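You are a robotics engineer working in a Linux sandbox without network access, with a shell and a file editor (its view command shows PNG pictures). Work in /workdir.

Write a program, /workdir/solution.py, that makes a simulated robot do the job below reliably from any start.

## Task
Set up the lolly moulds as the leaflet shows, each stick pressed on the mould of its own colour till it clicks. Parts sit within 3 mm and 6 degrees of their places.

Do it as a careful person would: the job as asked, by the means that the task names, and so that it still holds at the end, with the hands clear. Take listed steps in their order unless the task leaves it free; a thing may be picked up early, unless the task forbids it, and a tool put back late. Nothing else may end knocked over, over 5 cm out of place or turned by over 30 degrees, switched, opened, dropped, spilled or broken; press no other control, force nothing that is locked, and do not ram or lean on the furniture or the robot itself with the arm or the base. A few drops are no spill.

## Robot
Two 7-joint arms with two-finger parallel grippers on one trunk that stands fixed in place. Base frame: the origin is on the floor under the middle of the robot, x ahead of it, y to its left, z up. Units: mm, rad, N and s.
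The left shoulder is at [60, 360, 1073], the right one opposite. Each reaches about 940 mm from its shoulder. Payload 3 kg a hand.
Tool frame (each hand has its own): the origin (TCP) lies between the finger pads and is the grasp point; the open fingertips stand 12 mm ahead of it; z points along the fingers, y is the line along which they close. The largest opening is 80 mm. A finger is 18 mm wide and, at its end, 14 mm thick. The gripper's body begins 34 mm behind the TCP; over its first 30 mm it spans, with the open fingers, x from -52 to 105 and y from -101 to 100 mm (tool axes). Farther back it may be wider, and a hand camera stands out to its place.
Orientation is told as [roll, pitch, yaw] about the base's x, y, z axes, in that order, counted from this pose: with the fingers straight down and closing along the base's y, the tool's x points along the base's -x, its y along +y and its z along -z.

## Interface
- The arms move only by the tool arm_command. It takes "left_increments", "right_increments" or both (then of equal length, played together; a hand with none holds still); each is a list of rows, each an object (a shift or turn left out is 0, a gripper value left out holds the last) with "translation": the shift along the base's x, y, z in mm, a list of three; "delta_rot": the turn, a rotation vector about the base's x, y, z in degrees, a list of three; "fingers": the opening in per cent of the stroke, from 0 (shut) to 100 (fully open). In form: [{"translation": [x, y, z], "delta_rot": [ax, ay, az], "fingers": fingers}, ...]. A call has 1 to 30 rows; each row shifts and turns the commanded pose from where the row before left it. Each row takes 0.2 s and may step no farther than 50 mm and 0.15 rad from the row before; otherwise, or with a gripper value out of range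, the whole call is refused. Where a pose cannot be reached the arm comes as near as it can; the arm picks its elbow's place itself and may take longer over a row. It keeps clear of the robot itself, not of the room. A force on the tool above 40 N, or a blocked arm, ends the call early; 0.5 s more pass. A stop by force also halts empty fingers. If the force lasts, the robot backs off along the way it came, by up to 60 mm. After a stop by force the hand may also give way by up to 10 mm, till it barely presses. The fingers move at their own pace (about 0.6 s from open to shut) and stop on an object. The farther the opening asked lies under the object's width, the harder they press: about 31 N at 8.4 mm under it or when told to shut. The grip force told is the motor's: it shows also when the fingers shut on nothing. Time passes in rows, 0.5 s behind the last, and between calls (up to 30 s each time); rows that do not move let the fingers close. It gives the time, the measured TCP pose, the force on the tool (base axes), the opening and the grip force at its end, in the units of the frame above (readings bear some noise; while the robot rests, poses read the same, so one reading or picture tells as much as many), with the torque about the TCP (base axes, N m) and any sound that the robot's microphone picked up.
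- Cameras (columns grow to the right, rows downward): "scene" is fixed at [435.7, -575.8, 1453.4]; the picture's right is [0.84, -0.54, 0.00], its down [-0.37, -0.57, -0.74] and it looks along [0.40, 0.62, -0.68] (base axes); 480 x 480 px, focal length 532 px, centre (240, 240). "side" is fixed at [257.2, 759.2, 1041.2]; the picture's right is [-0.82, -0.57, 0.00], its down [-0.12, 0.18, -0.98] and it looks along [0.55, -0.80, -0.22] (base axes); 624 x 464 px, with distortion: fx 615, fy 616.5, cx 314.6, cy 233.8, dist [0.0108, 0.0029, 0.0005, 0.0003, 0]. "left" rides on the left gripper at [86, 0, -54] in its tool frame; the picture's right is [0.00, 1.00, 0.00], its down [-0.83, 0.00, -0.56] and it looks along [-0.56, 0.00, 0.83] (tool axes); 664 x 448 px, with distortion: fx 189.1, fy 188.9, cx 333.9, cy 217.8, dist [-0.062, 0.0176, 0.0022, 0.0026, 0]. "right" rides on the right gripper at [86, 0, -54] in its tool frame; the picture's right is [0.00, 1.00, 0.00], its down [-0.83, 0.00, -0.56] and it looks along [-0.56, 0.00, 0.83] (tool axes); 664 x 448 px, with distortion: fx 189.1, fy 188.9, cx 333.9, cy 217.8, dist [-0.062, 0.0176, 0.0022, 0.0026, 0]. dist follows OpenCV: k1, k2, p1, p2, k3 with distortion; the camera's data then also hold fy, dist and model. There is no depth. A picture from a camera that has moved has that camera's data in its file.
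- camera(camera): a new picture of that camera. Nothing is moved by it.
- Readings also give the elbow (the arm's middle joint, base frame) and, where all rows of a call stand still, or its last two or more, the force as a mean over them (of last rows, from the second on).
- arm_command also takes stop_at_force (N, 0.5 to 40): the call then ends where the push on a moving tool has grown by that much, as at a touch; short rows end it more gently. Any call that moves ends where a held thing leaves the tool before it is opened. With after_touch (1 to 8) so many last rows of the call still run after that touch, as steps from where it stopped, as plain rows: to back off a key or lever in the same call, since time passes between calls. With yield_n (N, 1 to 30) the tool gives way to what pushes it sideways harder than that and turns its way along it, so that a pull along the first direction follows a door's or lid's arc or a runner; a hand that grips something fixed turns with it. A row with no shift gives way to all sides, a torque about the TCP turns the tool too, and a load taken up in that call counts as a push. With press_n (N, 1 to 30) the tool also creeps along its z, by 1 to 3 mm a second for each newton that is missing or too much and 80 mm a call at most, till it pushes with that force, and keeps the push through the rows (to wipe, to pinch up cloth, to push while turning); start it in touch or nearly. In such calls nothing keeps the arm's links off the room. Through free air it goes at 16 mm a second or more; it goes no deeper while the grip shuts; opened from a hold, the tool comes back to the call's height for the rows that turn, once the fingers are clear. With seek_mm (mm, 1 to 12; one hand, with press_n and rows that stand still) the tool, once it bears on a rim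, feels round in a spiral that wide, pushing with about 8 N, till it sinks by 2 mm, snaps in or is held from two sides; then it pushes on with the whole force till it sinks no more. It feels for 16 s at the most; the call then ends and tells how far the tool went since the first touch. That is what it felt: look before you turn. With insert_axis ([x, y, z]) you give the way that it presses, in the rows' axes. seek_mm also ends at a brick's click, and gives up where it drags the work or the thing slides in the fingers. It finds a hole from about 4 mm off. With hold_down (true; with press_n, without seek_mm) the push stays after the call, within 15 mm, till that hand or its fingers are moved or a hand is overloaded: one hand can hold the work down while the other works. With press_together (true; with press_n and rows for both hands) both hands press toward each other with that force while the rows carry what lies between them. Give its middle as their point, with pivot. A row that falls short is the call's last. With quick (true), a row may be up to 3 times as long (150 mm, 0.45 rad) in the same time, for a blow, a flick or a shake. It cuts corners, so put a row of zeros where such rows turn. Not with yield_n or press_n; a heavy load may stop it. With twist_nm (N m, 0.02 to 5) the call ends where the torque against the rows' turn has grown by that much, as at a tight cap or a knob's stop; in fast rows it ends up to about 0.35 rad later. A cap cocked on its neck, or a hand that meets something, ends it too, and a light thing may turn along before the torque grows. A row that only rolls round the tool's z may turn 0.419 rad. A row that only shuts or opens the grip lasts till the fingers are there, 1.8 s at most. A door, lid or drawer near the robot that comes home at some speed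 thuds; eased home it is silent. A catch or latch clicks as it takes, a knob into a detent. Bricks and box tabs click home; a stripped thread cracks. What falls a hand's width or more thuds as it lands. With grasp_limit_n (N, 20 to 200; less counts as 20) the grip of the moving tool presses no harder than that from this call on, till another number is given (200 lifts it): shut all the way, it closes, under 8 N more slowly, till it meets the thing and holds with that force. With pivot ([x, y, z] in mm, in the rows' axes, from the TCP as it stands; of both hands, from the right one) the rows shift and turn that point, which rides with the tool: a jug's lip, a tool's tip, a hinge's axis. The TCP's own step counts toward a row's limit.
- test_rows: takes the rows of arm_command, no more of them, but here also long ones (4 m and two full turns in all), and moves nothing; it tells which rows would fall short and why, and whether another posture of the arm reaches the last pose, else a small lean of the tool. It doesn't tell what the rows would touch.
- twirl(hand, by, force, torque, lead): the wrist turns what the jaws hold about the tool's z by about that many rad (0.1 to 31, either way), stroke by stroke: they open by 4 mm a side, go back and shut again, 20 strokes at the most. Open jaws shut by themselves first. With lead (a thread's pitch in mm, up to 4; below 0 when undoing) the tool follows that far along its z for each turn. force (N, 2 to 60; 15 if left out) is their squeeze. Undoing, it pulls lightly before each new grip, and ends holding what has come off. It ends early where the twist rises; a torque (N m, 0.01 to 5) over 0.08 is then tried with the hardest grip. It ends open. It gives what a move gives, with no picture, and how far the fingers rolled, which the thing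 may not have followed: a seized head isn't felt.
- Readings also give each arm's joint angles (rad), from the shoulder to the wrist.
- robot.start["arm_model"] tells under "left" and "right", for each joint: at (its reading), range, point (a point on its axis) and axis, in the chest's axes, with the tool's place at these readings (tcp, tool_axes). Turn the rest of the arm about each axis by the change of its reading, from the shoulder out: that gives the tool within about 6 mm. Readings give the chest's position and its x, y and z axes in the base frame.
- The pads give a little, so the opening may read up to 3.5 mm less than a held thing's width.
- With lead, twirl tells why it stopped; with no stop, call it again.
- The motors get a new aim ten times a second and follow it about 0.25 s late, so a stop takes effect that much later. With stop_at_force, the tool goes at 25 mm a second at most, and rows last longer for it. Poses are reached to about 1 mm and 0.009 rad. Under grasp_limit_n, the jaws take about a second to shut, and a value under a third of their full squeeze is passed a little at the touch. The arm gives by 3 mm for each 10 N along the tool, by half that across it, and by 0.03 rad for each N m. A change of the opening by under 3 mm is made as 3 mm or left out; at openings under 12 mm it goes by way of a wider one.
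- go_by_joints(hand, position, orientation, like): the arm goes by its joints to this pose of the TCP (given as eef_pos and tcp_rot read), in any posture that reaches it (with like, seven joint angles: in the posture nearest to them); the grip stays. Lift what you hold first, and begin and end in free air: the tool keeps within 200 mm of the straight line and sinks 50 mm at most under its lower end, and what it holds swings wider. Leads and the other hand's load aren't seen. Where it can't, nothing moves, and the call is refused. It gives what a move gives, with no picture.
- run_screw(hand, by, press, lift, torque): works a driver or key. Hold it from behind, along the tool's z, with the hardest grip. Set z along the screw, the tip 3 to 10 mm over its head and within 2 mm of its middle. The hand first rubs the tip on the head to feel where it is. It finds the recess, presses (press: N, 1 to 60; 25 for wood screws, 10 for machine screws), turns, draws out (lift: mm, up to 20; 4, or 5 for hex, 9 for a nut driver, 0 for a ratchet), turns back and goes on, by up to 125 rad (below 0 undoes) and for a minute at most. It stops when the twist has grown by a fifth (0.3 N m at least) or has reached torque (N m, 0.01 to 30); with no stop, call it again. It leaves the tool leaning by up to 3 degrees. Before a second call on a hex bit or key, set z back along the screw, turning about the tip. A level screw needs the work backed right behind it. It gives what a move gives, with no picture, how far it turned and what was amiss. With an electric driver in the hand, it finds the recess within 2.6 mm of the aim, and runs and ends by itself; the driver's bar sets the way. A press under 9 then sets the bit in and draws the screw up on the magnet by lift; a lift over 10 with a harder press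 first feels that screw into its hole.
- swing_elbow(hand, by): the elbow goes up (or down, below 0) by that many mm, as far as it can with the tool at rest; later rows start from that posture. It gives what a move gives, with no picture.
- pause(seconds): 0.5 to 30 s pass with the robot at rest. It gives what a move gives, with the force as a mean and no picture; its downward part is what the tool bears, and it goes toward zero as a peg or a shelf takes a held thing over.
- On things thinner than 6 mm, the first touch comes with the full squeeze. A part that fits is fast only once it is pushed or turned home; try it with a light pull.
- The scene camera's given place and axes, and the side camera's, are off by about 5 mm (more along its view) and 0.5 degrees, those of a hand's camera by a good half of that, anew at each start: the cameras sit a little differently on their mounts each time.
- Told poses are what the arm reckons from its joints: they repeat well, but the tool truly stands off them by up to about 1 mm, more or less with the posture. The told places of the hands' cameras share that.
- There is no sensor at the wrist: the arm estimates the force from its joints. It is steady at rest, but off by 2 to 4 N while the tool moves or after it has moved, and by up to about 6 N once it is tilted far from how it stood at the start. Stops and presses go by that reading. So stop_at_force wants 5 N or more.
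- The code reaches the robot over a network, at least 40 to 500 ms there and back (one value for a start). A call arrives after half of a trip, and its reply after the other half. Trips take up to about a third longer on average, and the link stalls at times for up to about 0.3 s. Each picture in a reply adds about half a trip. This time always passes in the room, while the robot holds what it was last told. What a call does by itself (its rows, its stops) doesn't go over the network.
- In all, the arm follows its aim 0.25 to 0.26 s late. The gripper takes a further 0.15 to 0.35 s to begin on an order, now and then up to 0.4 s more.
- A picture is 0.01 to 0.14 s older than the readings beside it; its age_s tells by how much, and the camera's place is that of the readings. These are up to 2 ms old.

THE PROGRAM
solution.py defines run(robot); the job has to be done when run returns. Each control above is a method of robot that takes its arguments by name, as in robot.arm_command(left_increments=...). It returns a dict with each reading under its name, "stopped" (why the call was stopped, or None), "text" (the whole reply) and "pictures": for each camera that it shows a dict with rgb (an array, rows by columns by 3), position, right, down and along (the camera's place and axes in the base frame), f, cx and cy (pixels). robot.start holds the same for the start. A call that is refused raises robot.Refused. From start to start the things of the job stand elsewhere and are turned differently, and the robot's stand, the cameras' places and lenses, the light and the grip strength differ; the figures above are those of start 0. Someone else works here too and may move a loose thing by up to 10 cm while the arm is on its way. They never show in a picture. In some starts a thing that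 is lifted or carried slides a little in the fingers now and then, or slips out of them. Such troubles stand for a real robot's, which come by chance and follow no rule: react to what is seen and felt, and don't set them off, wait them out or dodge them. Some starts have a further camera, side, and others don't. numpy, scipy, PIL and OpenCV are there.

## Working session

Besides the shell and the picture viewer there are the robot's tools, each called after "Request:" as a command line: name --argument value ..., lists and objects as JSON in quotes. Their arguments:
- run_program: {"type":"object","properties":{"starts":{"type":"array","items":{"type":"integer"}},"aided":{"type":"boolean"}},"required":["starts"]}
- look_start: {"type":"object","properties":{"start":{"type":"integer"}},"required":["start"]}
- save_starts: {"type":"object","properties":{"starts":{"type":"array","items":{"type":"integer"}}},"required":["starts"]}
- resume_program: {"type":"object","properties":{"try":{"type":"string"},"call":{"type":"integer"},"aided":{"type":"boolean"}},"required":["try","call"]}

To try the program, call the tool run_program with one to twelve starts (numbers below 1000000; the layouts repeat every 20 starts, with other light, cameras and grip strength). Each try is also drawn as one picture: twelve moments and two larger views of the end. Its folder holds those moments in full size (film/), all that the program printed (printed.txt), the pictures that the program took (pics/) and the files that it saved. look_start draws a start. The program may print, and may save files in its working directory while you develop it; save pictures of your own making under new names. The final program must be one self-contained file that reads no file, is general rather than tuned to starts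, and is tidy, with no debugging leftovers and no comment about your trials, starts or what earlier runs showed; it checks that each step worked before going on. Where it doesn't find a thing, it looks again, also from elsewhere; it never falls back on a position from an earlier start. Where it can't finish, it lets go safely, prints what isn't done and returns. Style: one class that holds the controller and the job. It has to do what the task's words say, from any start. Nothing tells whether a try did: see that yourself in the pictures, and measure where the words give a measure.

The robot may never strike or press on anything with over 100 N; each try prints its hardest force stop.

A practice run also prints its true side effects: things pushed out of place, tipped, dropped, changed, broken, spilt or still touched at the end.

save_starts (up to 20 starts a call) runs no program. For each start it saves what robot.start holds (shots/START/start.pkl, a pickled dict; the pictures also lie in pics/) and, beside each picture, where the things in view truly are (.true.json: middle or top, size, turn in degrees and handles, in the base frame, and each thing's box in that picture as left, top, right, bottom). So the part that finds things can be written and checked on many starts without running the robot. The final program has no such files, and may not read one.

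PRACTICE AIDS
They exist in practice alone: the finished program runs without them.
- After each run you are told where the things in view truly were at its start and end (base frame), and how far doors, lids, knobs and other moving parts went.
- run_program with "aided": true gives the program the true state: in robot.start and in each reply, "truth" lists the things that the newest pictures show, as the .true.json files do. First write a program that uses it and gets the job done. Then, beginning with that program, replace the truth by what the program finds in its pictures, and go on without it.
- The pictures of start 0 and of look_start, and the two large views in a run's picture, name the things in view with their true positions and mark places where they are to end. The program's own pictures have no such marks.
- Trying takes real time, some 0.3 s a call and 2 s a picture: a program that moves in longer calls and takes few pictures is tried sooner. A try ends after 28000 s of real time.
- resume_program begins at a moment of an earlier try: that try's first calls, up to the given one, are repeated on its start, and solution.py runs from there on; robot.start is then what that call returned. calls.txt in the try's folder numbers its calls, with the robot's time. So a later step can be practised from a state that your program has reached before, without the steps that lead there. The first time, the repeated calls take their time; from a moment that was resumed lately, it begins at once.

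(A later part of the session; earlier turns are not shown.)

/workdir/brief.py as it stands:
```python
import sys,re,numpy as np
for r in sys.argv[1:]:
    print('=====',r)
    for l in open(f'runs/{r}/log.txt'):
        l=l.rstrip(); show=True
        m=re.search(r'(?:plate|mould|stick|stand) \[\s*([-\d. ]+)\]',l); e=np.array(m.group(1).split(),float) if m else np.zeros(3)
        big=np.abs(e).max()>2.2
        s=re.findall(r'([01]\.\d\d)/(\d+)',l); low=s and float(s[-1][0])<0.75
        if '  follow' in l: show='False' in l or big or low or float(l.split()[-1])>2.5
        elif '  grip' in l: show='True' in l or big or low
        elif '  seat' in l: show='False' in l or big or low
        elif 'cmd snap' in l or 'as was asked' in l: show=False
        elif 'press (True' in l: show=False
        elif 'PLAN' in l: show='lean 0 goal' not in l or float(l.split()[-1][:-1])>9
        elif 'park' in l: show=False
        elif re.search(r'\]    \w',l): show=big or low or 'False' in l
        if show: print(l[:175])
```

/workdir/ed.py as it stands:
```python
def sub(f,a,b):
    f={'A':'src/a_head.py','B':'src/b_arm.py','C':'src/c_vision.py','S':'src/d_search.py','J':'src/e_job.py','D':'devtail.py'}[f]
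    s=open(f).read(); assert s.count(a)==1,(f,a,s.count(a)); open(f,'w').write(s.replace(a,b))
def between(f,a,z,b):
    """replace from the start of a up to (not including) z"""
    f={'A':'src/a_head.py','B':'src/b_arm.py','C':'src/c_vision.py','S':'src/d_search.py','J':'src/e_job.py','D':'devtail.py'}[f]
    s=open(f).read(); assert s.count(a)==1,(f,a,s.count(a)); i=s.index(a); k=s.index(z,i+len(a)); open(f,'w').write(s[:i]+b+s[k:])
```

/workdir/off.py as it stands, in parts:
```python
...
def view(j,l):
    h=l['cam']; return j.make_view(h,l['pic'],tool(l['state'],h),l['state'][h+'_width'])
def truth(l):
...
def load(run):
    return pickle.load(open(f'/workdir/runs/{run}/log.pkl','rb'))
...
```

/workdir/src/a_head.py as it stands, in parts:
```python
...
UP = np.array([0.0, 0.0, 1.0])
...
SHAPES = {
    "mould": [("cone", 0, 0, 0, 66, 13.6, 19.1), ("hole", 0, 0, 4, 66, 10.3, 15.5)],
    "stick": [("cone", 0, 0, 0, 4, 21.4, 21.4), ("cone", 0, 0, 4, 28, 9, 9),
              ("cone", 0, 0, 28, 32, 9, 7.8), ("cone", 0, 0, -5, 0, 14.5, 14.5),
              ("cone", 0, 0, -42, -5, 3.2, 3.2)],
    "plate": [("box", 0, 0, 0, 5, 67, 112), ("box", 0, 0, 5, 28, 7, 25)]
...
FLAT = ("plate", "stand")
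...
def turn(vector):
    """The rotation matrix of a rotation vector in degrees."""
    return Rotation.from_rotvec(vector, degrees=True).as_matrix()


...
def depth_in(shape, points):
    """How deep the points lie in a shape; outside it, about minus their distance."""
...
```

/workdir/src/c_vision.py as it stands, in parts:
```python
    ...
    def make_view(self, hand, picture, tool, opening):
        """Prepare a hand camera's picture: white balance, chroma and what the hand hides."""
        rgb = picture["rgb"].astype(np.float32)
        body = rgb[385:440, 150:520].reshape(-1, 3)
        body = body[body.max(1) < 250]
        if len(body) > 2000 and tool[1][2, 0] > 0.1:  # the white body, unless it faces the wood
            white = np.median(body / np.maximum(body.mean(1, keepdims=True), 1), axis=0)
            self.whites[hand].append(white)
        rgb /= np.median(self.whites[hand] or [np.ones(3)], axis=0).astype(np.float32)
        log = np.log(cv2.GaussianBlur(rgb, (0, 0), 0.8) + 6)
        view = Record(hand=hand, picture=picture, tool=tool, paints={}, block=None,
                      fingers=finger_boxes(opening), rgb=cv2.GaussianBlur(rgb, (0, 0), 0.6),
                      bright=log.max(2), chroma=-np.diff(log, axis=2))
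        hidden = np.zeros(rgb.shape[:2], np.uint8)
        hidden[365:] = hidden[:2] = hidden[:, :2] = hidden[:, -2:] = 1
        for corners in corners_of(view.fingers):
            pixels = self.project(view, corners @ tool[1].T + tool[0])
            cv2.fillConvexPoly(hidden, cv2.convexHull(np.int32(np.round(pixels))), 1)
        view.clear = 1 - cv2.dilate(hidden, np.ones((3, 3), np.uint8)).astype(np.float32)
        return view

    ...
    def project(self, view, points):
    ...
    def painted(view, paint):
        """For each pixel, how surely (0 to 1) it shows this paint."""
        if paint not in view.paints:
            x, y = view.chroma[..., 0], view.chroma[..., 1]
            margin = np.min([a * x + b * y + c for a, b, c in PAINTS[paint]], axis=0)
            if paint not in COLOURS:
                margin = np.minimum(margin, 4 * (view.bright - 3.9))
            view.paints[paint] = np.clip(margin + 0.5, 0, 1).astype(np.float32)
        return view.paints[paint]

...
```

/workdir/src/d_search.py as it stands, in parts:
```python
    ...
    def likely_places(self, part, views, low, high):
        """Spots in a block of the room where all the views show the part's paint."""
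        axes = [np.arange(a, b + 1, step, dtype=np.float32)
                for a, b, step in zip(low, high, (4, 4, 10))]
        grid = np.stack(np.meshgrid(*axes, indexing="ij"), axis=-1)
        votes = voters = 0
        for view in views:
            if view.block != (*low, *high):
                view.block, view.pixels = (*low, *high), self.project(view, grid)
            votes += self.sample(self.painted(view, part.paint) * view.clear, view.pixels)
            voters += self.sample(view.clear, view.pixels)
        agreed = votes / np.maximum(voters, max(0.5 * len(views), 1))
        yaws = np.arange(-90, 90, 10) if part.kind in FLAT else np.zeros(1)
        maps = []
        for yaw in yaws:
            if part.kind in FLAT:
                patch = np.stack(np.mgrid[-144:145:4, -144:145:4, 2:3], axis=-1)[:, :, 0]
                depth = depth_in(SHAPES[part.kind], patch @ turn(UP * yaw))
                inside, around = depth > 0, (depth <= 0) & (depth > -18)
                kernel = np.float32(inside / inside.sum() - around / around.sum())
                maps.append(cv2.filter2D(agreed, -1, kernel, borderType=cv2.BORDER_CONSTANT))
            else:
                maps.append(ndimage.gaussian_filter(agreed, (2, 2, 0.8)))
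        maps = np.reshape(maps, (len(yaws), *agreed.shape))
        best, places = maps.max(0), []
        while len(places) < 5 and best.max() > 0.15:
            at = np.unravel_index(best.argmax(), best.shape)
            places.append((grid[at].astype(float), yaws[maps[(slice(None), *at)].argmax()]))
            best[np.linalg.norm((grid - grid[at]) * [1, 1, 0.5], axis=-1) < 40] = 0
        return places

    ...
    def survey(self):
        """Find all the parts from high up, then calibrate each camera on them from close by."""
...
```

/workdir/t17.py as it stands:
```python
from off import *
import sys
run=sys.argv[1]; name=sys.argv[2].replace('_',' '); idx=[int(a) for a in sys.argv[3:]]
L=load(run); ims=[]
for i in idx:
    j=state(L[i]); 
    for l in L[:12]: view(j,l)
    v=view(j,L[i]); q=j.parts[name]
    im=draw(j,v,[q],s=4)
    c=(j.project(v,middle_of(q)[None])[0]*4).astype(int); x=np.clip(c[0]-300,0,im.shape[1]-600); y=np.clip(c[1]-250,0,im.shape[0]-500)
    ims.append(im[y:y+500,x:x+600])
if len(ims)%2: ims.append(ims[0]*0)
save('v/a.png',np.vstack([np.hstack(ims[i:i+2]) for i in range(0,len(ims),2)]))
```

Request:
run_program --starts '[100,101,102,103,113,114,115,116,117,118,119,124]' --aided true

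```text
start 100: the program ran to its end; ended at 631 s after 371 calls; force stops 0; side effects: none; picture: runs/020_start100/film.png
truly, at the start (base frame, mm): holed lolly plate middle [685.0, 313.0, 744.0], turned -90.0 degrees; red lolly mould middle [867.0, 363.0, 763.0], turned -90.0 degrees; yellow lolly mould middle [867.0, 223.0, 763.0], turned -90.0 degrees; green lolly mould middle [797.0, 363.0, 763.0], turned -90.0 degrees; blue lolly mould middle [867.0, 293.0, 763.0], turned -90.0 degrees; orange lolly mould middle [797.0, 293.0, 763.0], turned -90.0 degrees; purple lolly mould middle [797.0, 223.0, 763.0], turned -90.0 degrees; red lolly stick middle [796.0, -247.0, 775.0], turned -90.0 degrees; yellow lolly stick middle [714.0, -319.0, 775.0], turned -90.0 degrees; green lolly stick middle [796.0, -319.0, 775.0], turned -90.0 degrees; blue lolly stick middle [714.0, -175.0, 775.0], turned -90.0 degrees; orange lolly stick middle [796.0, -175.0, 775.0], turned -90.0 degrees; purple lolly stick middle [714.0, -247.0, 775.0], turned -90.0 degrees; fridge door middle [463.0, 894.0, 933.0], turned to 0.0 degrees (shut 0.0, open 120.0)
truly, at the end (base frame, mm): holed lolly plate middle [785.0, 34.0, 780.0], turned -90.0 degrees; red lolly mould middle [749.0, 97.0, 771.0], turned -136.0 degrees; yellow lolly mould middle [748.0, 34.0, 771.0], turned -111.0 degrees; green lolly mould middle [748.0, -30.0, 771.0], turned -97.0 degrees; blue lolly mould middle [821.0, 97.0, 771.0], turned -88.0 degrees; orange lolly mould middle [821.0, 34.0, 771.0], turned -162.0 degrees; purple lolly mould middle [821.0, -29.0, 771.0], turned -152.0 degrees; red lolly stick middle [749.0, 97.0, 800.0], turned -63.0 degrees; yellow lolly stick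 middle [748.0, 34.0, 800.0], turned -68.0 degrees; green lolly stick middle [748.0, -30.0, 799.0], turned -65.0 degrees; blue lolly stick middle [821.0, 97.0, 799.0], turned -76.0 degrees; orange lolly stick middle [821.0, 34.0, 799.0], turned -81.0 degrees; purple lolly stick middle [821.0, -29.0, 800.0], turned -81.0 degrees
truly, parts that move: fridge door turns from 0 (shut) to 120 (open) degrees: 0 at the start, 0 to 0 on the way, 0 at the end
Done: the plate, six moulds and six sticks are in place.

start 101: the simulator could not run this start; take another

start 102: the simulator could not run this start; take another

start 103: the program ran to its end; ended at 568 s after 370 calls; force stops 0; side effects: none; picture: runs/020_start103/film.png
truly, at the start (base frame, mm): holed lolly plate middle [685.0, 313.0, 744.0], turned -90.0 degrees; red lolly mould middle [867.0, 363.0, 763.0], turned -90.0 degrees; yellow lolly mould middle [867.0, 223.0, 763.0], turned -90.0 degrees; green lolly mould middle [797.0, 363.0, 763.0], turned -90.0 degrees; blue lolly mould middle [867.0, 293.0, 763.0], turned -90.0 degrees; orange lolly mould middle [797.0, 293.0, 763.0], turned -90.0 degrees; purple lolly mould middle [797.0, 223.0, 763.0], turned -90.0 degrees; red lolly stick middle [796.0, -247.0, 775.0], turned -90.0 degrees; yellow lolly stick middle [714.0, -319.0, 775.0], turned -90.0 degrees; green lolly stick middle [796.0, -319.0, 775.0], turned -90.0 degrees; blue lolly stick middle [714.0, -175.0, 775.0], turned -90.0 degrees; orange lolly stick middle [796.0, -175.0, 775.0], turned -90.0 degrees; purple lolly stick middle [714.0, -247.0, 775.0], turned -90.0 degrees; lolly board middle [755.0, 43.0, 750.0], turned -90.0 degrees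; lolly stand middle [777.0, 33.0, 755.0], turned -90.0 degrees
truly, at the end (base frame, mm): holed lolly plate middle [785.0, 33.0, 780.0], turned -90.0 degrees; red lolly mould middle [750.0, 96.0, 771.0], turned -135.0 degrees; yellow lolly mould middle [748.0, 33.0, 771.0], turned -113.0 degrees; green lolly mould middle [750.0, -30.0, 771.0], turned -92.0 degrees; blue lolly mould middle [821.0, 96.0, 771.0], turned -93.0 degrees; orange lolly mould middle [822.0, 33.0, 771.0], turned -149.0 degrees; purple lolly mould middle [822.0, -29.0, 771.0], turned -157.0 degrees; red lolly stick middle [750.0, 96.0, 800.0], turned -82.0 degrees; yellow lolly stick middle [748.0, 33.0, 800.0], turned -63.0 degrees; green lolly stick middle [750.0, -30.0, 800.0], turned -65.0 degrees; blue lolly stick middle [821.0, 96.0, 799.0], turned -77.0 degrees; orange lolly stick middle [822.0, 33.0, 801.0], turned -80.0 degrees; purple lolly stick middle [822.0, -29.0, 799.0], turned -67.0 degrees
Done: the plate, six moulds and six sticks are in place.

start 113: the program ran to its end; ended at 660 s after 397 calls; force stops 0; side effects: none; picture: runs/020_start113/film.png
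truly, at the start (base frame, mm): holed lolly plate middle [685.0, 313.0, 744.0], turned -90.0 degrees; red lolly mould middle [867.0, 363.0, 763.0], turned -90.0 degrees; yellow lolly mould middle [867.0, 223.0, 763.0], turned -90.0 degrees; green lolly mould middle [797.0, 363.0, 763.0], turned -90.0 degrees; blue lolly mould middle [867.0, 293.0, 763.0], turned -90.0 degrees; orange lolly mould middle [797.0, 293.0, 763.0], turned -90.0 degrees; purple lolly mould middle [797.0, 223.0, 763.0], turned -90.0 degrees; red lolly stick middle [796.0, -247.0, 775.0], turned -90.0 degrees; yellow lolly stick middle [714.0, -319.0, 775.0], turned -90.0 degrees; green lolly stick middle [796.0, -319.0, 775.0], turned -90.0 degrees; blue lolly stick middle [714.0, -175.0, 775.0], turned -90.0 degrees; orange lolly stick middle [796.0, -175.0, 775.0], turned -90.0 degrees; purple lolly stick middle [714.0, -247.0, 775.0], turned -90.0 degrees; lolly board middle [755.0, 43.0, 750.0], turned -90.0 degrees; lolly stand middle [777.0, 33.0, 755.0], turned -90.0 degrees
truly, at the end (base frame, mm): holed lolly plate middle [784.0, 33.0, 780.0], turned -90.0 degrees; red lolly mould middle [748.0, 95.0, 771.0], turned -131.0 degrees; yellow lolly mould middle [747.0, 33.0, 771.0], turned -113.0 degrees; green lolly mould middle [748.0, -31.0, 771.0], turned -91.0 degrees; blue lolly mould middle [821.0, 96.0, 771.0], turned -87.0 degrees; orange lolly mould middle [820.0, 33.0, 771.0], turned -152.0 degrees; purple lolly mould middle [820.0, -30.0, 771.0], turned -96.0 degrees; red lolly stick middle [748.0, 95.0, 800.0], turned -62.0 degrees; yellow lolly stick middle [747.0, 33.0, 800.0], turned -69.0 degrees; green lolly stick middle [748.0, -31.0, 799.0], turned -69.0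 degrees; blue lolly stick middle [821.0, 96.0, 800.0], turned -57.0 degrees; orange lolly stick middle [820.0, 33.0, 799.0], turned -79.0 degrees; purple lolly stick middle [820.0, -30.0, 799.0], turned -55.0 degrees
Trouble: the purple mould left the fingers.
Done: the plate, six moulds and six sticks are in place.

start 114: the program did not end by itself; ended at 122 s after 52 calls; force stops 0; side effects: none; picture: runs/020_start114/film.png
truly, at the start (base frame, mm): holed lolly plate middle [685.0, 313.0, 744.0], turned -90.0 degrees; red lolly mould middle [867.0, 363.0, 763.0], turned -90.0 degrees; yellow lolly mould middle [867.0, 223.0, 763.0], turned -90.0 degrees; green lolly mould middle [797.0, 363.0, 763.0], turned -90.0 degrees; blue lolly mould middle [867.0, 293.0, 763.0], turned -90.0 degrees; orange lolly mould middle [797.0, 293.0, 763.0], turned -90.0 degrees; purple lolly mould middle [797.0, 223.0, 763.0], turned -90.0 degrees; red lolly stick middle [796.0, -247.0, 775.0], turned -90.0 degrees; yellow lolly stick middle [714.0, -319.0, 775.0], turned -90.0 degrees; green lolly stick middle [796.0, -319.0, 775.0], turned -90.0 degrees; blue lolly stick middle [714.0, -175.0, 775.0], turned -90.0 degrees; orange lolly stick middle [796.0, -175.0, 775.0], turned -90.0 degrees; purple lolly stick middle [714.0, -247.0, 775.0], turned -90.0 degrees; lolly board middle [755.0, 43.0, 750.0], turned -90.0 degrees; lolly stand middle [777.0, 33.0, 755.0], turned -90.0 degrees
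truly, at the end (base frame, mm): holed lolly plate middle [685.0, 313.0, 744.0], turned -90.0 degrees; red lolly mould middle [867.0, 363.0, 763.0], turned -90.0 degrees; yellow lolly mould middle [867.0, 223.0, 763.0], turned -90.0 degrees; green lolly mould middle [797.0, 363.0, 763.0], turned -90.0 degrees; blue lolly mould middle [867.0, 293.0, 763.0], turned -90.0 degrees; orange lolly mould middle [797.0, 293.0, 763.0], turned -90.0 degrees; purple lolly mould middle [797.0, 223.0, 763.0], turned -90.0 degrees; red lolly stick middle [796.0, -247.0, 775.0], turned -90.0 degrees; yellow lolly stick middle [714.0, -319.0, 775.0], turned -90.0 degrees; green lolly stick middle [796.0, -319.0, 775.0], turned -90.0 degrees; blue lolly stick middle [714.0, -175.0, 775.0], turned -90.0 degrees; orange lolly stick middle [796.0, -175.0, 775.0], turned -90.0 degrees; purple lolly stick middle [714.0, -247.0, 775.0], turned -90.0 degrees; lolly stand middle [777.0, 33.0, 755.0], turned -90.0 degrees; lolly board middle [755.0, 43.0, 750.0], turned -90.0 degrees

start 115: the simulator could not run this start; take another

start 116: the program ran to its end; ended at 662 s after 396 calls; force stops 0; side effects: none; picture: runs/020_start116/film.png
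truly, at the start (base frame, mm): holed lolly plate middle [685.0, 313.0, 744.0], turned -90.0 degrees; red lolly mould middle [867.0, 363.0, 763.0], turned -90.0 degrees; yellow lolly mould middle [867.0, 223.0, 763.0], turned -90.0 degrees; green lolly mould middle [797.0, 363.0, 763.0], turned -90.0 degrees; blue lolly mould middle [867.0, 293.0, 763.0], turned -90.0 degrees; orange lolly mould middle [797.0, 293.0, 763.0], turned -90.0 degrees; purple lolly mould middle [797.0, 223.0, 763.0], turned -90.0 degrees; red lolly stick middle [796.0, -247.0, 775.0], turned -90.0 degrees; yellow lolly stick middle [714.0, -319.0, 775.0], turned -90.0 degrees; green lolly stick middle [796.0, -319.0, 775.0], turned -90.0 degrees; blue lolly stick middle [714.0, -175.0, 775.0], turned -90.0 degrees; orange lolly stick middle [796.0, -175.0, 775.0], turned -90.0 degrees; purple lolly stick middle [714.0, -247.0, 775.0], turned -90.0 degrees; lolly board middle [755.0, 43.0, 750.0], turned -90.0 degrees; lolly stand middle [777.0, 33.0, 755.0], turned -90.0 degrees
truly, at the end (base frame, mm): holed lolly plate middle [786.0, 34.0, 780.0], turned -90.0 degrees; red lolly mould middle [750.0, 97.0, 771.0], turned -133.0 degrees; yellow lolly mould middle [750.0, 34.0, 771.0], turned -112.0 degrees; green lolly mould middle [749.0, -29.0, 771.0], turned -94.0 degrees; blue lolly mould middle [822.0, 97.0, 771.0], turned -85.0 degrees; orange lolly mould middle [822.0, 34.0, 771.0], turned -159.0 degrees; purple lolly mould middle [822.0, -29.0, 771.0], turned -154.0 degrees; red lolly stick middle [750.0, 97.0, 801.0], turned -65.0 degrees; yellow lolly stick middle [750.0, 34.0, 799.0], turned -61.0 degrees; green lolly stick middle [750.0, -29.0, 800.0], turned -69.0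 degrees; blue lolly stick middle [822.0, 97.0, 800.0], turned -75.0 degrees; orange lolly stick middle [822.0, 34.0, 799.0], turned -80.0 degrees; purple lolly stick middle [822.0, -29.0, 800.0], turned -81.0 degrees
Trouble: the plate left the fingers.
Done: the plate, six moulds and six sticks are in place.

start 117: the program ran to its end; ended at 694 s after 438 calls; force stops 0; side effects: none; picture: runs/020_start117/film.png
truly, at the start (base frame, mm): holed lolly plate middle [685.0, 313.0, 744.0], turned -90.0 degrees; red lolly mould middle [867.0, 363.0, 763.0], turned -90.0 degrees; yellow lolly mould middle [867.0, 223.0, 763.0], turned -90.0 degrees; green lolly mould middle [797.0, 363.0, 763.0], turned -90.0 degrees; blue lolly mould middle [867.0, 293.0, 763.0], turned -90.0 degrees; orange lolly mould middle [797.0, 293.0, 763.0], turned -90.0 degrees; purple lolly mould middle [797.0, 223.0, 763.0], turned -90.0 degrees; red lolly stick middle [796.0, -247.0, 775.0], turned -90.0 degrees; yellow lolly stick middle [714.0, -319.0, 775.0], turned -90.0 degrees; green lolly stick middle [796.0, -319.0, 775.0], turned -90.0 degrees; blue lolly stick middle [714.0, -175.0, 775.0], turned -90.0 degrees; orange lolly stick middle [796.0, -175.0, 775.0], turned -90.0 degrees; purple lolly stick middle [714.0, -247.0, 775.0], turned -90.0 degrees; lolly board middle [755.0, 43.0, 750.0], turned -90.0 degrees; lolly stand middle [777.0, 33.0, 755.0], turned -90.0 degrees
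truly, at the end (base frame, mm): holed lolly plate middle [786.0, 33.0, 780.0], turned -90.0 degrees; red lolly mould middle [750.0, 97.0, 771.0], turned -137.0 degrees; yellow lolly mould middle [750.0, 33.0, 771.0], turned -117.0 degrees; green lolly mould middle [749.0, -30.0, 771.0], turned -87.0 degrees; blue lolly mould middle [822.0, 96.0, 771.0], turned -92.0 degrees; orange lolly mould middle [822.0, 33.0, 771.0], turned -130.0 degrees; purple lolly mould middle [822.0, -30.0, 771.0], turned -157.0 degrees; red lolly stick middle [750.0, 96.0, 800.0], turned -83.0 degrees; yellow lolly stick middle [750.0, 33.0, 800.0], turned -62.0 degrees; green lolly stick middle [749.0, -30.0, 800.0], turned -63.0 degrees; blue lolly stick middle [822.0, 96.0, 799.0], turned -71.0 degrees; orange lolly stick middle [822.0, 33.0, 800.0], turned -71.0 degrees; purple lolly stick middle [822.0, -30.0, 801.0], turned -79.0 degrees
Trouble: the orange mould left the fingers.
Trouble: the blue mould left the fingers.
Done: the plate, six moulds and six sticks are in place.

start 118: the program ran to its end; ended at 669 s after 368 calls; force stops 0; side effects: none; picture: runs/020_start118/film.png
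truly, at the start (base frame, mm): holed lolly plate middle [685.0, 313.0, 744.0], turned -90.0 degrees; red lolly mould middle [867.0, 363.0, 763.0], turned -90.0 degrees; yellow lolly mould middle [867.0, 223.0, 763.0], turned -90.0 degrees; green lolly mould middle [797.0, 363.0, 763.0], turned -90.0 degrees; blue lolly mould middle [867.0, 293.0, 763.0], turned -90.0 degrees; orange lolly mould middle [797.0, 293.0, 763.0], turned -90.0 degrees; purple lolly mould middle [797.0, 223.0, 763.0], turned -90.0 degrees; red lolly stick middle [796.0, -247.0, 775.0], turned -90.0 degrees; yellow lolly stick middle [714.0, -319.0, 775.0], turned -90.0 degrees; green lolly stick middle [796.0, -319.0, 775.0], turned -90.0 degrees; blue lolly stick middle [714.0, -175.0, 775.0], turned -90.0 degrees; orange lolly stick middle [796.0, -175.0, 775.0], turned -90.0 degrees; purple lolly stick middle [714.0, -247.0, 775.0], turned -90.0 degrees; lolly board middle [755.0, 43.0, 750.0], turned -90.0 degrees; lolly stand middle [777.0, 33.0, 755.0], turned -90.0 degrees
truly, at the end (base frame, mm): holed lolly plate middle [785.0, 34.0, 780.0], turned -90.0 degrees; red lolly mould middle [749.0, 97.0, 771.0], turned -134.0 degrees; yellow lolly mould middle [749.0, 34.0, 771.0], turned -108.0 degrees; green lolly mould middle [748.0, -29.0, 771.0], turned -93.0 degrees; blue lolly mould middle [821.0, 97.0, 771.0], turned -89.0 degrees; orange lolly mould middle [821.0, 34.0, 771.0], turned -157.0 degrees; purple lolly mould middle [821.0, -29.0, 771.0], turned -150.0 degrees; red lolly stick middle [749.0, 97.0, 800.0], turned -65.0 degrees; yellow lolly stick middle [749.0, 34.0, 800.0], turned -67.0 degrees; green lolly stick middle [748.0, -29.0, 800.0], turned -64.0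 degrees; blue lolly stick middle [821.0, 97.0, 800.0], turned -75.0 degrees; orange lolly stick middle [821.0, 34.0, 800.0], turned -77.0 degrees; purple lolly stick middle [821.0, -29.0, 800.0], turned -80.0 degrees
Done: the plate, six moulds and six sticks are in place.

start 119: the program ran to its end; ended at 557 s after 369 calls; force stops 0; side effects: none; picture: runs/020_start119/film.png
truly, at the start (base frame, mm): holed lolly plate middle [685.0, 313.0, 744.0], turned -90.0 degrees; red lolly mould middle [867.0, 363.0, 763.0], turned -90.0 degrees; yellow lolly mould middle [867.0, 223.0, 763.0], turned -90.0 degrees; green lolly mould middle [797.0, 363.0, 763.0], turned -90.0 degrees; blue lolly mould middle [867.0, 293.0, 763.0], turned -90.0 degrees; orange lolly mould middle [797.0, 293.0, 763.0], turned -90.0 degrees; purple lolly mould middle [797.0, 223.0, 763.0], turned -90.0 degrees; red lolly stick middle [796.0, -247.0, 775.0], turned -90.0 degrees; yellow lolly stick middle [714.0, -319.0, 775.0], turned -90.0 degrees; green lolly stick middle [796.0, -319.0, 775.0], turned -90.0 degrees; blue lolly stick middle [714.0, -175.0, 775.0], turned -90.0 degrees; orange lolly stick middle [796.0, -175.0, 775.0], turned -90.0 degrees; purple lolly stick middle [714.0, -247.0, 775.0], turned -90.0 degrees; lolly board middle [755.0, 43.0, 750.0], turned -90.0 degrees; lolly stand middle [777.0, 33.0, 755.0], turned -90.0 degrees
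truly, at the end (base frame, mm): holed lolly plate middle [786.0, 34.0, 780.0], turned -90.0 degrees; red lolly mould middle [751.0, 96.0, 771.0], turned -133.0 degrees; yellow lolly mould middle [749.0, 33.0, 771.0], turned -115.0 degrees; green lolly mould middle [751.0, -29.0, 771.0], turned -98.0 degrees; blue lolly mould middle [822.0, 97.0, 771.0], turned -90.0 degrees; orange lolly mould middle [822.0, 34.0, 771.0], turned -155.0 degrees; purple lolly mould middle [822.0, -29.0, 771.0], turned -158.0 degrees; red lolly stick middle [751.0, 96.0, 800.0], turned -84.0 degrees; yellow lolly stick middle [749.0, 33.0, 799.0], turned -62.0 degrees; green lolly stick middle [751.0, -29.0, 800.0], turned -60.0 degrees; blue lolly stick middle [822.0, 97.0, 800.0], turned -72.0 degrees; orange lolly stick middle [822.0, 34.0, 800.0], turned -77.0 degrees; purple lolly stick middle [822.0, -29.0, 800.0], turned -82.0 degrees
Done: the plate, six moulds and six sticks are in place.

start 124: the program ran to its end; ended at 727 s after 398 calls; force stops 0; side effects: none; picture: runs/020_start124/film.png
truly, at the start (base frame, mm): holed lolly plate middle [685.0, 313.0, 744.0], turned -90.0 degrees; red lolly mould middle [867.0, 363.0, 763.0], turned -90.0 degrees; yellow lolly mould middle [867.0, 223.0, 763.0], turned -90.0 degrees; green lolly mould middle [797.0, 363.0, 763.0], turned -90.0 degrees; blue lolly mould middle [867.0, 293.0, 763.0], turned -90.0 degrees; orange lolly mould middle [797.0, 293.0, 763.0], turned -90.0 degrees; purple lolly mould middle [797.0, 223.0, 763.0], turned -90.0 degrees; red lolly stick middle [796.0, -247.0, 775.0], turned -90.0 degrees; yellow lolly stick middle [714.0, -319.0, 775.0], turned -90.0 degrees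; green lolly stick middle [796.0, -319.0, 775.0], turned -90.0 degrees; blue lolly stick middle [714.0, -175.0, 775.0], turned -90.0 degrees; orange lolly stick middle [796.0, -175.0, 775.0], turned -90.0 degrees; purple lolly stick middle [714.0, -247.0, 775.0], turned -90.0 degrees; lolly stand middle [777.0, 33.0, 755.0], turned -90.0 degrees; lolly board middle [755.0, 43.0, 750.0], turned -90.0 degrees
truly, at the end (base frame, mm): holed lolly plate middle [784.0, 33.0, 780.0], turned -90.0 degrees; red lolly mould middle [749.0, 96.0, 771.0], turned -134.0 degrees; yellow lolly mould middle [748.0, 33.0, 771.0], turned -114.0 degrees; green lolly mould middle [748.0, -30.0, 771.0], turned -102.0 degrees; blue lolly mould middle [821.0, 96.0, 771.0], turned -90.0 degrees; orange lolly mould middle [821.0, 32.0, 771.0], turned -154.0 degrees; purple lolly mould middle [820.0, -31.0, 771.0], turned -157.0 degrees; red lolly stick middle [749.0, 96.0, 801.0], turned -65.0 degrees; yellow lolly stick middle [748.0, 33.0, 800.0], turned -61.0 degrees; green lolly stick middle [748.0, -30.0, 800.0], turned -74.0 degrees; blue lolly stick middle [821.0, 96.0, 800.0], turned -73.0 degrees; orange lolly stick middle [821.0, 32.0, 799.0], turned -85.0 degrees; purple lolly stick middle [820.0, -31.0, 800.0], turned -64.0 degrees
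Trouble: the yellow stick left the fingers.
Done: the plate, six moulds and six sticks are in place.
```

```bash
cd /workdir; ls runs | grep 020; ls runs/020_start114 runs/020_start101 2>&1; cat runs/020_start114/printed.txt; tail -5 runs/020_start114/log.txt | cut -c1-200; tail -4 runs/020_start114/calls.txt; free -m; df -h /workdir /tmp | cat; cat /sys/fs/cgroup/memory.max /sys/fs/cgroup/memory.peak /sys/fs/cgroup/memory.events 2>&1; du -sh runs; grep real runs/020_*/log.txt
```

```text
020_start100
020_start101
020_start102
020_start103
020_start113
020_start114
020_start115
020_start116
020_start117
020_start118
020_start119
020_start124
runs/020_start101:
log.txt
pics
printed.txt
solution.py

runs/020_start114:
calls.txt
film
film.png
log.txt
pics
printed.txt
solution.py
[109] map 17 ['pobgyr']
[115] park right 6.2s [-0.201, 0.213, 0.157, 2.07, -0.035, 0.602, -3.171] clock: 115.4 left_eef_pos: [688.6, 388.4
[115] PLAN plate [685. 313. 730.] lean 0 goal left [23, 0, 22] open 66 roll -176 tilt 22 4.4s
[118]   follow 18 True plate [-0.1 -0.4  0.1] lean 0.1/0 yaw -0.1 s1.00/201 moved 0.4
[119]   follow 19 True plate [ 0.1 -0.2  0.3] lean 0.1/0 yaw -0.0 s0.97/168 moved 0.3
49 119.3 s arm_command
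50 119.5 s camera
51 121.5 s arm_command
52 121.6 s camera
               total        used        free      shared  buff/cache   available
Mem:            3984         376        2899          13         944        3607
Swap:              0           0           0
Filesystem      Size  Used Avail Use% Mounted on
/dev/vda        252G  8.9G   73G  11% /
/dev/vda        252G  8.9G   73G  11% /
cat: /sys/fs/cgroup/memory.max: No such file or directory
cat: /sys/fs/cgroup/memory.peak: No such file or directory
cat: /sys/fs/cgroup/memory.events: No such file or directory
7.3G	runs
runs/020_start100/log.txt:[631] real 1449 pics 112
runs/020_start103/log.txt:[568] real 1378 pics 112
runs/020_start113/log.txt:[660] real 1463 pics 122
runs/020_start116/log.txt:[662] real 1453 pics 122
runs/020_start117/log.txt:[694] real 1504 pics 135
runs/020_start118/log.txt:[669] real 1467 pics 112
runs/020_start119/log.txt:[557] real 1349 pics 113
runs/020_start124/log.txt:[727] real 1518 pics 122
```

```bash
cd /workdir && for s in 101 102 115; do echo == $s; cat runs/020_start$s/printed.txt; tail -2 runs/020_start$s/log.txt | cut -c1-150; ls runs/020_start$s/pics | wc -l; done; dmesg 2>/dev/null | grep -i -E "oom|killed" | tail -8; python brief.py 020_start1{00,03,13,16,17,18,19,24} | cut -c1-170 | head -60
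```

```text
== 101
[123]   follow 20 True plate [-0.5 -0.4 -0.1] lean 0.0/0 yaw 0.0 s0.83/140 moved 0.3
[128]   grip 21 plate [-0.1 -0.5 -0.1] lean 0.1/0 yaw 0.0 s0.83/140 False chg 0.2 0.91/136 [-8.8  0.  20.7] 21.9 w50.0
52
== 102
[26] park left 2.8s [-0.26, 0.216, 0.215, 2.072, -0.049, 0.595, -3.161] clock: 25.9 left_eef_pos: [690.0, 390.7,
[54] park right 21.7s [-0.433, 0.225, 0.394, 2.07, -0.131, 0.607, -3.105] clock: 54.2 left_eef_pos: [690.2, 390.5,
30
== 115
[56] park right 21.8s [-0.454, 0.232, 0.415, 2.065, -0.133, 0.607, -3.105] clock: 56.4 left_eef_pos: [690.6, 390.2,
[87] park left 9.8s [-0.389, 0.22, 0.349, 2.073, -0.106, 0.602, -3.126] clock: 87.3 left_eef_pos: [687.9, 389.7,
34
===== 020_start100
[110] mounts {'left': ([-0.1, 1.7, 0.4], [0.14, -0.01, 0.07]), 'right': ([-2.5, 0.5, -2.0], [-0.19, 0.0, -0.12])} floor 730.5
[115] map 16 ['pobgyr']
[117] map 17 ['pobgyr']
[270]   grip 42 blue mould [-0.  -0.1  1.1] lean 0.0/0 s1.00/63 True chg 2.1 1.00/63 [-20.6   0.4  51. ] 21.7 w37.0
[291]   follow 46 False yellow mould [ 0.1 -0.3  0.6] lean 0.0/0 s0.49/71 moved 0.0
[622] SAFE NoneType: None
[631] real 1449 pics 112
===== 020_start103
[133] mounts {'left': ([0.4, 1.1, -2.0], [-0.03, -0.23, 0.25]), 'right': ([2.3, -1.1, 3.2], [0.19, -0.24, -0.01])} floor 730.5
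[138] map 16 ['pobgyr']
[140] map 17 ['pobgyr']
[251]   grip 43 blue mould [ 0.1 -0.1  0.8] lean 0.1/1 s1.00/62 True chg 1.9 0.93/94 [-21.2   0.2  54. ] 21.6 w36.7
[533]   grip 106 red stick [-0.9  0.1 -0.2] lean 0.5/0 s0.97/38 True chg 2.3 1.00/30 [-9.5 -0.2 22.4] 22.1 w17.6
[560] SAFE NoneType: None
[568] real 1378 pics 112
===== 020_start113
[105] mounts {'left': ([-1.1, -0.3, -0.1], [-0.11, 0.1, 0.01]), 'right': ([-1.4, -2.5, 0.1], [0.07, -0.28, 0.12])} floor 730.2
[110] map 16 ['pobgyr']
[142] map 17 ['pobgyr']
[195] SAFE RuntimeError: the purple mould left the fingers
[232]   study 34 True purple mould [0.3 0.3 0.2] lean 0.0/0 s0.98/282 lost: []
[338]   follow 56 False yellow mould [ 0.2 -0.   0.4] lean 0.0/0 s0.55/69 moved 0.0
[440]   follow 77 True purple stick [-0.8 -0.9  0.9] lean 0.0/0 s1.00/38 moved 2.8
[453]   grip 81 purple stick [-1.2 -1.1 -0.3] lean 0.4/0 s0.95/39 True chg 1.7 0.90/31 [-9.4  1.1 20.4] 22.0 w17.5
[526]   grip 95 blue stick [-0.5  0.8 -1.8] lean 0.2/0 s0.97/37 True chg 1.9 1.00/28 [-11.4   0.1  20.3] 27.8 w17.5
[651] SAFE NoneType: None
[660] real 1463 pics 122
===== 020_start116
[145] mounts {'left': ([-1.7, 1.2, 2.2], [0.21, 0.11, -0.04]), 'right': ([1.1, -0.7, 0.7], [0.07, -0.11, -0.11])} floor 730.0
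[150] map 16 ['pobgyr']
[152] map 17 ['pobgyr']
[171] SAFE RuntimeError: the plate left the fingers
[206]   study 26 True plate [ 0.8 -0.5 -0.1] lean 0.0/0 yaw 0.2 s1.00/652 lost: []
[230]   follow 31 True stand [ 0.5 -1.  -0.1] yaw 0.06 s1.00/74 moved 5.3
[322]   grip 52 blue mould [ 0.7 -0.7  0.4] lean 0.2/1 s0.98/62 True chg 1.7 1.00/64 [-19.9   1.3  51.3] 22.0 w36.6
[343]   follow 56 False yellow mould [ 0.4 -0.8  0.4] lean 0.0/0 s0.56/63 moved 0.0
[418]   grip 73 red mould [ 0.6 -0.7  0.2] lean 0.1/0 s0.95/64 True chg 2.3 0.89/65 [-20.2   1.2  51.8] 21.9 w38.0
[596]   grip 109 yellow stick [-0.6 -0.7 -0.4] lean 0.2/0 s0.93/44 True chg 2.0 1.00/37 [-3.7  0.7 23.6] 8.0 w18.2
[653] SAFE NoneType: None
[662] real 1453 pics 122
===== 020_start117
[140] mounts {'left': ([-0.9, 0.5, -5.1], [0.07, -0.28, -0.12]), 'right': ([-3.1, -2.3, -0.5], [-0.07, -0.21, -0.13])} floor 729.9
[140]    yellow stick [-1.5  0.4  2.5] lean 0.0/0 s0.94/233 True
[144] map 16 ['pobgyr']
[146] map 17 ['pobgyr']
[168]   follow 22 True stand [-1.3 -2.9  2. ] yaw -0.07 s0.75/69 moved 1.1
[234] SAFE RuntimeError: the orange mould left the fingers
[269]   study 43 True orange mould [ 0.3 -0.9  0.1] lean 0.0/0 s0.99/280 lost: []
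[319]   grip 54 blue mould [-12.1  -7.8  58.3] lean 0.4/10 s0.97/63 False chg 0.0 0.01/91 [-21.    0.   52.6] 21.8 w36.7
[322] SAFE RuntimeError: the blue mould left the fingers
[359]   study 60 True blue mould [ 0.3 -0.8  0.1] lean 0.0/0 s0.99/236 lost: []
[529]   follow 100 True orange mould [-1.8  0.3  1.5] lean 0.0/0 s1.00/46 moved 2.6
[561]   grip 106 blue stick [-0.4 -0.9 -0.3] lean 0.1/0 s0.97/40 True chg 1.6 0.97/34 [-10.2   1.   21.5] 22.1 w18.0
[565]   grip 107 blue stick [ 0.1 -0.6 -1.4] lean 0.2/0 s0.97/40 True chg 1.9 1.00/33 [-11.8   1.6  22.3] 22.1 w18.0
[565]   follow 107 True blue mould [ 1.2 -0.7  1.2] lean 0.0/0 s0.90/82 moved 2.7
[599]   follow 114 True green mould [-1.9 -0.5  0.9] lean 0.0/0 s0.99/70 moved 2.9
[619]   follow 118 True yellow stick [-1.5 -0.3  2.5] lean 0.0/0 s1.00/47 moved 1.1
[621]   follow 119 True yellow stick [-0.7 -0.4  2.5] lean 0.0/0 s0.88/49 moved 0.8
[623]   follow 120 True yellow stick [-1.  -0.8  2.4] lean 0.0/0 s0.89/44 moved 0.4
```

```bash
cd /workdir && cat > t19.py <<'E'
"""replay a logged survey: memory, time, errors"""
from off import *
import sys,resource,os
def rss(): return resource.getrusage(resource.RUSAGE_SELF).ru_maxrss//1024
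run=sys.argv[1]
if not os.path.exists(f'v/sv_{run}.pkl'):
    pickle.dump(load(run)[:30],open(f'v/sv_{run}.pkl','wb')); os.execv(sys.executable,[sys.executable]+sys.argv)
L=pickle.load(open(f'v/sv_{run}.pkl','rb')); print('base',rss())
class J(LollyMoulds):
    i=0
    def look(s):
        l=L[s.i]; s.i+=1; assert l['cam']==s.hand; s.state=l['state']; return view(s,l)
    def travel(s,*a,**k): pass
    def move(s,*a,**k): pass
    def park(s): s.hand=None
j=J(Record(start=L[0]['state'])); t=time.process_time(); j.survey(); print('peak',rss(),'cpu',round(time.process_time()-t,1))
T={}
for l in L[:16]: T.update(truth(l))
print({n[:2]+n[-5]:(p.pos-T[n][0]).round(1).tolist() for n,p in j.parts.items()})
E
python t19.py 020_start117; python -c "
import numpy,cv2,resource;from scipy import ndimage;from scipy.spatial.transform import Rotation;print(resource.getrusage(resource.RUSAGE_SELF).ru_maxrss//1024)"
```

```text
base 204
peak 452 cpu 20.3
{'plp': [0.7, -1.3, -0.2], 'sts': [-1.5, -1.8, 2.0], 'rem': [0.9, -0.9, -0.3], 'orm': [0.6, -1.0, -0.1], 'yem': [0.6, -1.2, 0.2], 'grm': [0.6, -0.9, -0.4], 'blm': [0.7, -1.0, -0.1], 'pum': [0.6, -1.0, -0.1], 'res': [-1.2, 0.3, 1.6], 'ors': [-1.0, 0.4, 1.8], 'yes': [-1.5, 0.4, 2.5], 'grs': [-1.2, 0.3, 2.2], 'bls': [-1.7, 0.6, 1.9], 'pus': [-1.7, 0.3, 2.0]}
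78
```

```bash
cd /workdir && python - <<'E'
from ed import *
sub('C','''        if paint not in view.paints:
''','''        if paint != view.paint:
''')
sub('C','''            view.paints[paint] = np.clip(margin + 0.5, 0, 1).astype(np.float32)
        return view.paints[paint]''','''            view.paint, view.painted = paint, np.clip(margin + 0.5, 0, 1).astype(np.float32)
        return view.painted''')
sub('C','paints={}, block=None','paint=None, block=None')
sub('C','''        rgb /= np.median(self.whites[hand] or [np.ones(3)], axis=0).astype(np.float32)
''','''        rgb = rgb[:380] / np.median(self.whites[hand] or [np.ones(3)], axis=0).astype(np.float32)
''')
E
python t19.py 020_start117; rm -rf runs/00* runs/01[0-4]*/pics; du -sh runs
```

```text
base 110
peak 352 cpu 20.1
{'plp': [0.7, -1.3, -0.2], 'sts': [-1.5, -1.8, 2.0], 'rem': [0.9, -0.9, -0.3], 'orm': [0.6, -1.0, -0.1], 'yem': [0.6, -1.2, 0.2], 'grm': [0.6, -0.9, -0.4], 'blm': [0.7, -1.0, -0.1], 'pum': [0.6, -1.0, -0.1], 'res': [-1.2, 0.3, 1.6], 'ors': [-1.0, 0.4, 1.8], 'yes': [-1.5, 0.4, 2.5], 'grs': [-1.2, 0.3, 2.2], 'bls': [-1.7, 0.6, 1.9], 'pus': [-1.7, 0.3, 2.0]}
4.9G	runs
```

```bash
cd /workdir && python - <<'E'
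from ed import *
between('S','''        yaws = np.arange(-90, 90, 10)''','''            best[np.linalg.norm''','''        best, yaws, places = np.zeros_like(agreed), np.zeros_like(agreed), []
        if part.kind in FLAT:
            patch = np.stack(np.mgrid[-144:145:4, -144:145:4, 2:3], axis=-1)[:, :, 0]
            for yaw in range(-90, 90, 10):
                depth = depth_in(SHAPES[part.kind], patch @ turn(UP * yaw))
                inside, around = depth > 0, (depth <= 0) & (depth > -18)
                kernel = np.float32(inside / inside.sum() - around / around.sum())
                match = cv2.filter2D(agreed, -1, kernel, borderType=cv2.BORDER_CONSTANT)
                best, yaws[match > best] = np.maximum(best, match.reshape(best.shape)), yaw
        else:
            best = ndimage.gaussian_filter(agreed, (2, 2, 0.8))
        while len(places) < 5 and best.max() > 0.15:
            at = np.unravel_index(best.argmax(), best.shape)
            places.append((grid[at].astype(float), float(yaws[at])))
''')
sub('S','''                match = cv2.filter2D(agreed, -1, kernel, borderType=cv2.BORDER_CONSTANT)
                best, yaws[match > best] = np.maximum(best, match.reshape(best.shape)), yaw
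''','''                match = cv2.filter2D(agreed, -1, kernel, borderType=cv2.BORDER_CONSTANT)
                yaws[match.reshape(best.shape) > best] = yaw
                best = np.maximum(best, match.reshape(best.shape))
''')
sub('S','(*low, *high), self.project(view, grid)','(*low, *high), np.float32(self.project(view, grid))')
E
python t19.py 020_start117; python brief.py 020_start1{18,19,24} | cut -c1-170 | head -60
```

```text
base 110
peak 301 cpu 22.8
{'plp': [0.7, -1.3, -0.2], 'sts': [-1.5, -1.8, 2.0], 'rem': [0.9, -0.9, -0.3], 'orm': [0.6, -1.0, -0.1], 'yem': [0.6, -1.2, 0.2], 'grm': [0.6, -0.9, -0.4], 'blm': [0.7, -1.0, -0.1], 'pum': [0.6, -1.0, -0.1], 'res': [-1.2, 0.3, 1.6], 'ors': [-1.0, 0.4, 1.8], 'yes': [-1.5, 0.4, 2.5], 'grs': [-1.2, 0.3, 2.2], 'bls': [-1.7, 0.6, 1.9], 'pus': [-1.7, 0.3, 2.0]}
===== 020_start118
[145] mounts {'left': ([0.3, 2.7, 6.3], [-0.02, -0.12, -0.13]), 'right': ([-0.3, 1.0, -1.8], [0.09, -0.07, 0.2])} floor 731.6
[151] map 16 ['pobgyr']
[153] map 17 ['pobgyr']
[281]   grip 42 blue mould [ 0.6 -0.4  2.4] lean 0.3/0 s1.00/61 False chg 0.3 1.00/61 [-20.8   0.2  52.3] 22.0 w36.7
[469]   grip 78 orange stick [-0.9 -0.2  0.8] lean 0.0/0 s1.00/34 True chg 1.8 0.96/23 [-12.5   0.9  18.8] 34.0 w17.6
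[514]   grip 85 blue stick [-2.  -0.2 -1.4] lean 0.2/0 s1.00/38 True chg 2.4 1.00/27 [-13.1   0.9  20.7] 28.4 w17.4
[659] SAFE NoneType: None
[669] real 1467 pics 112
===== 020_start119
[133] mounts {'left': ([-0.2, 1.2, 4.2], [-0.05, 0.07, -0.16]), 'right': ([-1.2, -1.4, 3.8], [-0.01, -0.01, 0.24])} floor 729.1
[138] map 16 ['pobgyr']
[140] map 17 []
[142] map 18 ['pobgyr']
[398]   grip 79 orange stick [0.3 0.1 1.1] lean 0.4/0 s0.97/36 True chg 1.8 0.96/24 [-13.1   0.7  18.6] 34.1 w18.0
[433]   grip 86 blue stick [-0.8  0.  -2.4] lean 0.4/0 s1.00/38 True chg 2.9 0.97/32 [-10.1   0.2  22. ] 22.4 w18.0
[438]   grip 87 blue stick [-1.1  0.3 -2.4] lean 0.4/0 s1.00/38 False chg 0.1 0.91/23 [-10.2   0.2  22. ] 22.4 w18.0
[455]   follow 89 True green stick [ 0.9 -0.7  1.4] lean 0.0/0 s1.00/38 moved 2.7
[494]   grip 100 yellow stick [ 0.7 -0.6  0.2] lean 0.3/0 s0.93/41 True chg 2.7 0.94/35 [-6.5  1.5 23.8] 15.2 w18.0
[549] SAFE NoneType: None
[557] real 1349 pics 113
===== 020_start124
[112] mounts {'left': ([-3.0, 2.2, -1.5], [0.26, 0.03, 0.04]), 'right': ([-1.4, 0.6, -3.9], [0.35, -0.04, 0.03])} floor 730.5
[117] map 16 ['pobgyr']
[119] map 17 ['pobgyr']
[298]   follow 46 False yellow mould [-0.4  0.1  0.5] lean 0.0/0 s0.52/65 moved 0.0
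[539]   grip 91 green stick [0.2 0.1 1.4] lean 0.0/0 s0.91/45 True chg 1.7 0.89/37 [-2.5  0.4 20.7] 8.1 w17.9
[574] SAFE RuntimeError: the yellow stick left the fingers
[611]   study 103 True yellow stick [0.2 0.5 1.6] lean 0.0/0 s0.92/133 lost: []
[622] PLAN yellow mould [750.  37. 739.] lean 0 goal left [57, 0, 8] open 52 roll -187 tilt 8 9.2s
[626]   follow 104 True yellow mould [-1.3  0.4  0.8] lean 0.0/0 s1.00/68 moved 5.0
[718] SAFE NoneType: None
[727] real 1518 pics 122
```

```bash
cd /workdir && awk -F'[][]' '$2>=560 && $2<=665' runs/020_start124/log.txt | cut -c1-190; python t17.py 020_start100 yellow_mould 46 45; python - <<'E'
from off import *
L=load('020_start124')
for i in range(97,106): print(i,L[i]['cam'],[(t['name'][:14],t['centre'],t.get('tilt')) for t in L[i]['reply']['truth'] if 'yellow' in t['name']],L[i]['parts']['yellow mould']['pos'].round(1))
E
```

```text
[563]   follow 95 True yellow stick [-0.  -0.1  1.2] lean 0.0/0 s1.00/38 moved 0.3
[565]   follow 96 True yellow stick [-0.2 -0.3  1.2] lean 0.0/0 s0.90/49 moved 0.3
[568]   follow 97 True yellow stick [ 0.  -0.5  1.2] lean 0.0/0 s0.95/42 moved 0.3
[574]    cmd None stopped in row 2 (right hand): the held thing left the tool; the commanded pose is now the [ 713.  -320.2  863.2] [-0.5, 1.0, -0.1]
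[574] SAFE RuntimeError: the yellow stick left the fingers
[578] park right 2.8s [-0.574, 0.246, 0.539, 2.066, -0.187, 0.609, -3.065] clock: 577.5 left_eef_pos: [689.6, 389.6
[611]   study 103 True yellow stick [0.2 0.5 1.6] lean 0.0/0 s0.92/133 lost: []
[622] park right 11.0s [-0.44, 0.227, 0.396, 2.072, -0.117, 0.602, -3.117] clock: 621.7 left_eef_pos: [689.6, 389.8
[622] PLAN yellow mould [750.  37. 739.] lean 0 goal left [57, 0, 8] open 52 roll -187 tilt 8 9.2s
[626]   follow 104 True yellow mould [-1.3  0.4  0.8] lean 0.0/0 s1.00/68 moved 5.0
[632] park left 4.0s [-0.56, 0.246, 0.524, 2.061, -0.175, 0.613, -3.082] clock: 632.2 left_eef_pos: [690.4, 390.7
[632] PLAN yellow stick [ 714. -320.  782.] lean 0 goal right [22, 0, 15] open 34 roll -175 tilt 15 3.4s
[635]   follow 105 True yellow stick [0.2 0.7 1.6] lean 0.0/0 s0.97/38 moved 0.2
[638]   follow 106 True yellow stick [-0.2  0.6  1.6] lean 0.0/0 s0.94/49 moved 0.4
[640]   follow 107 True yellow stick [0.3 0.2 1.6] lean 0.0/0 s0.91/43 moved 0.6
[646]   grip 108 yellow stick [ 0.5 -0.   0.5] lean 0.0/0 s0.91/43 False chg 0.1 0.94/36 [-4.3  0.  21.5] 14.7 w17.9
[651]   grip 109 yellow stick [0.8 0.4 1.1] lean 0.5/0 s0.91/43 False chg 0.2 1.00/36 [-4.4  0.2 21.5] 14.7 w17.9
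[651]   follow 109 True yellow mould [-0.   0.6  0.8] lean 0.0/0 s1.00/76 moved 1.2
[657]   grip 110 yellow stick [0.1 0.3 1.4] lean 0.3/0 s0.91/43 False chg 0.2 1.00/26 [-4.4  0.3 21.4] 14.7 w17.9
[662]    cmd snap None [747.8  32.9 828.3] [0.5, 2.8, 5.5]
[663]   press (True, np.False_) [ 0.4 -1.   1.9] [0.9, 1.5, -0.1]
97 right [('yellow lolly m', [748.0, 33.0, 771.0], 0), ('yellow lolly s', [714.0, -319.0, 775.0], 0)] [748.7  33.6 738.8]
98 right [('yellow lolly m', [748.0, 33.0, 771.0], 0), ('yellow lolly s', [714.0, -320.0, 775.0], 0)] [748.7  33.6 738.8]
99 right [('yellow lolly m', [748.0, 33.0, 771.0], 0), ('yellow lolly s', [714.0, -320.0, 775.0], 0)] [748.7  33.6 738.8]
100 right [('yellow lolly m', [748.0, 33.0, 771.0], 0), ('yellow lolly s', [714.0, -320.0, 775.0], 0)] [748.7  33.6 738.8]
101 right [('yellow lolly m', [748.0, 33.0, 771.0], 0), ('yellow lolly s', [714.0, -320.0, 775.0], 0)] [748.7  33.6 738.8]
102 right [('yellow lolly m', [748.0, 33.0, 771.0], 0), ('yellow lolly s', [714.0, -320.0, 775.0], 0)] [748.7  33.6 738.8]
103 right [('yellow lolly m', [748.0, 33.0, 771.0], 0), ('yellow lolly s', [714.0, -320.0, 775.0], 0)] [748.7  33.6 738.8]
104 left [('yellow lolly m', [748.0, 33.0, 771.0], 0), ('yellow lolly s', [714.0, -320.0, 775.0], 0)] [749.7  37.4 738.8]
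105 right [('yellow lolly m', [748.0, 33.0, 771.0], 0), ('yellow lolly s', [714.0, -320.0, 775.0], 0)] [745.6  33.6 738.8]Traceback (most recent call last):
  File "/workdir/t17.py", line 9, in <module>
    im=draw(j,v,[q],s=4)
  File "/workdir/off.py", line 25, in draw
    m=cv2.resize(v.clear,None,fx=s,fy=s); im[(m>0.2)&(m<0.8)]=(0,255,255)
                                          ~~^^^^^^^^^^^^^^^^^
IndexError: boolean index did not match indexed array along axis 0; size of axis is 1792 but size of corresponding boolean axis is 1520
```

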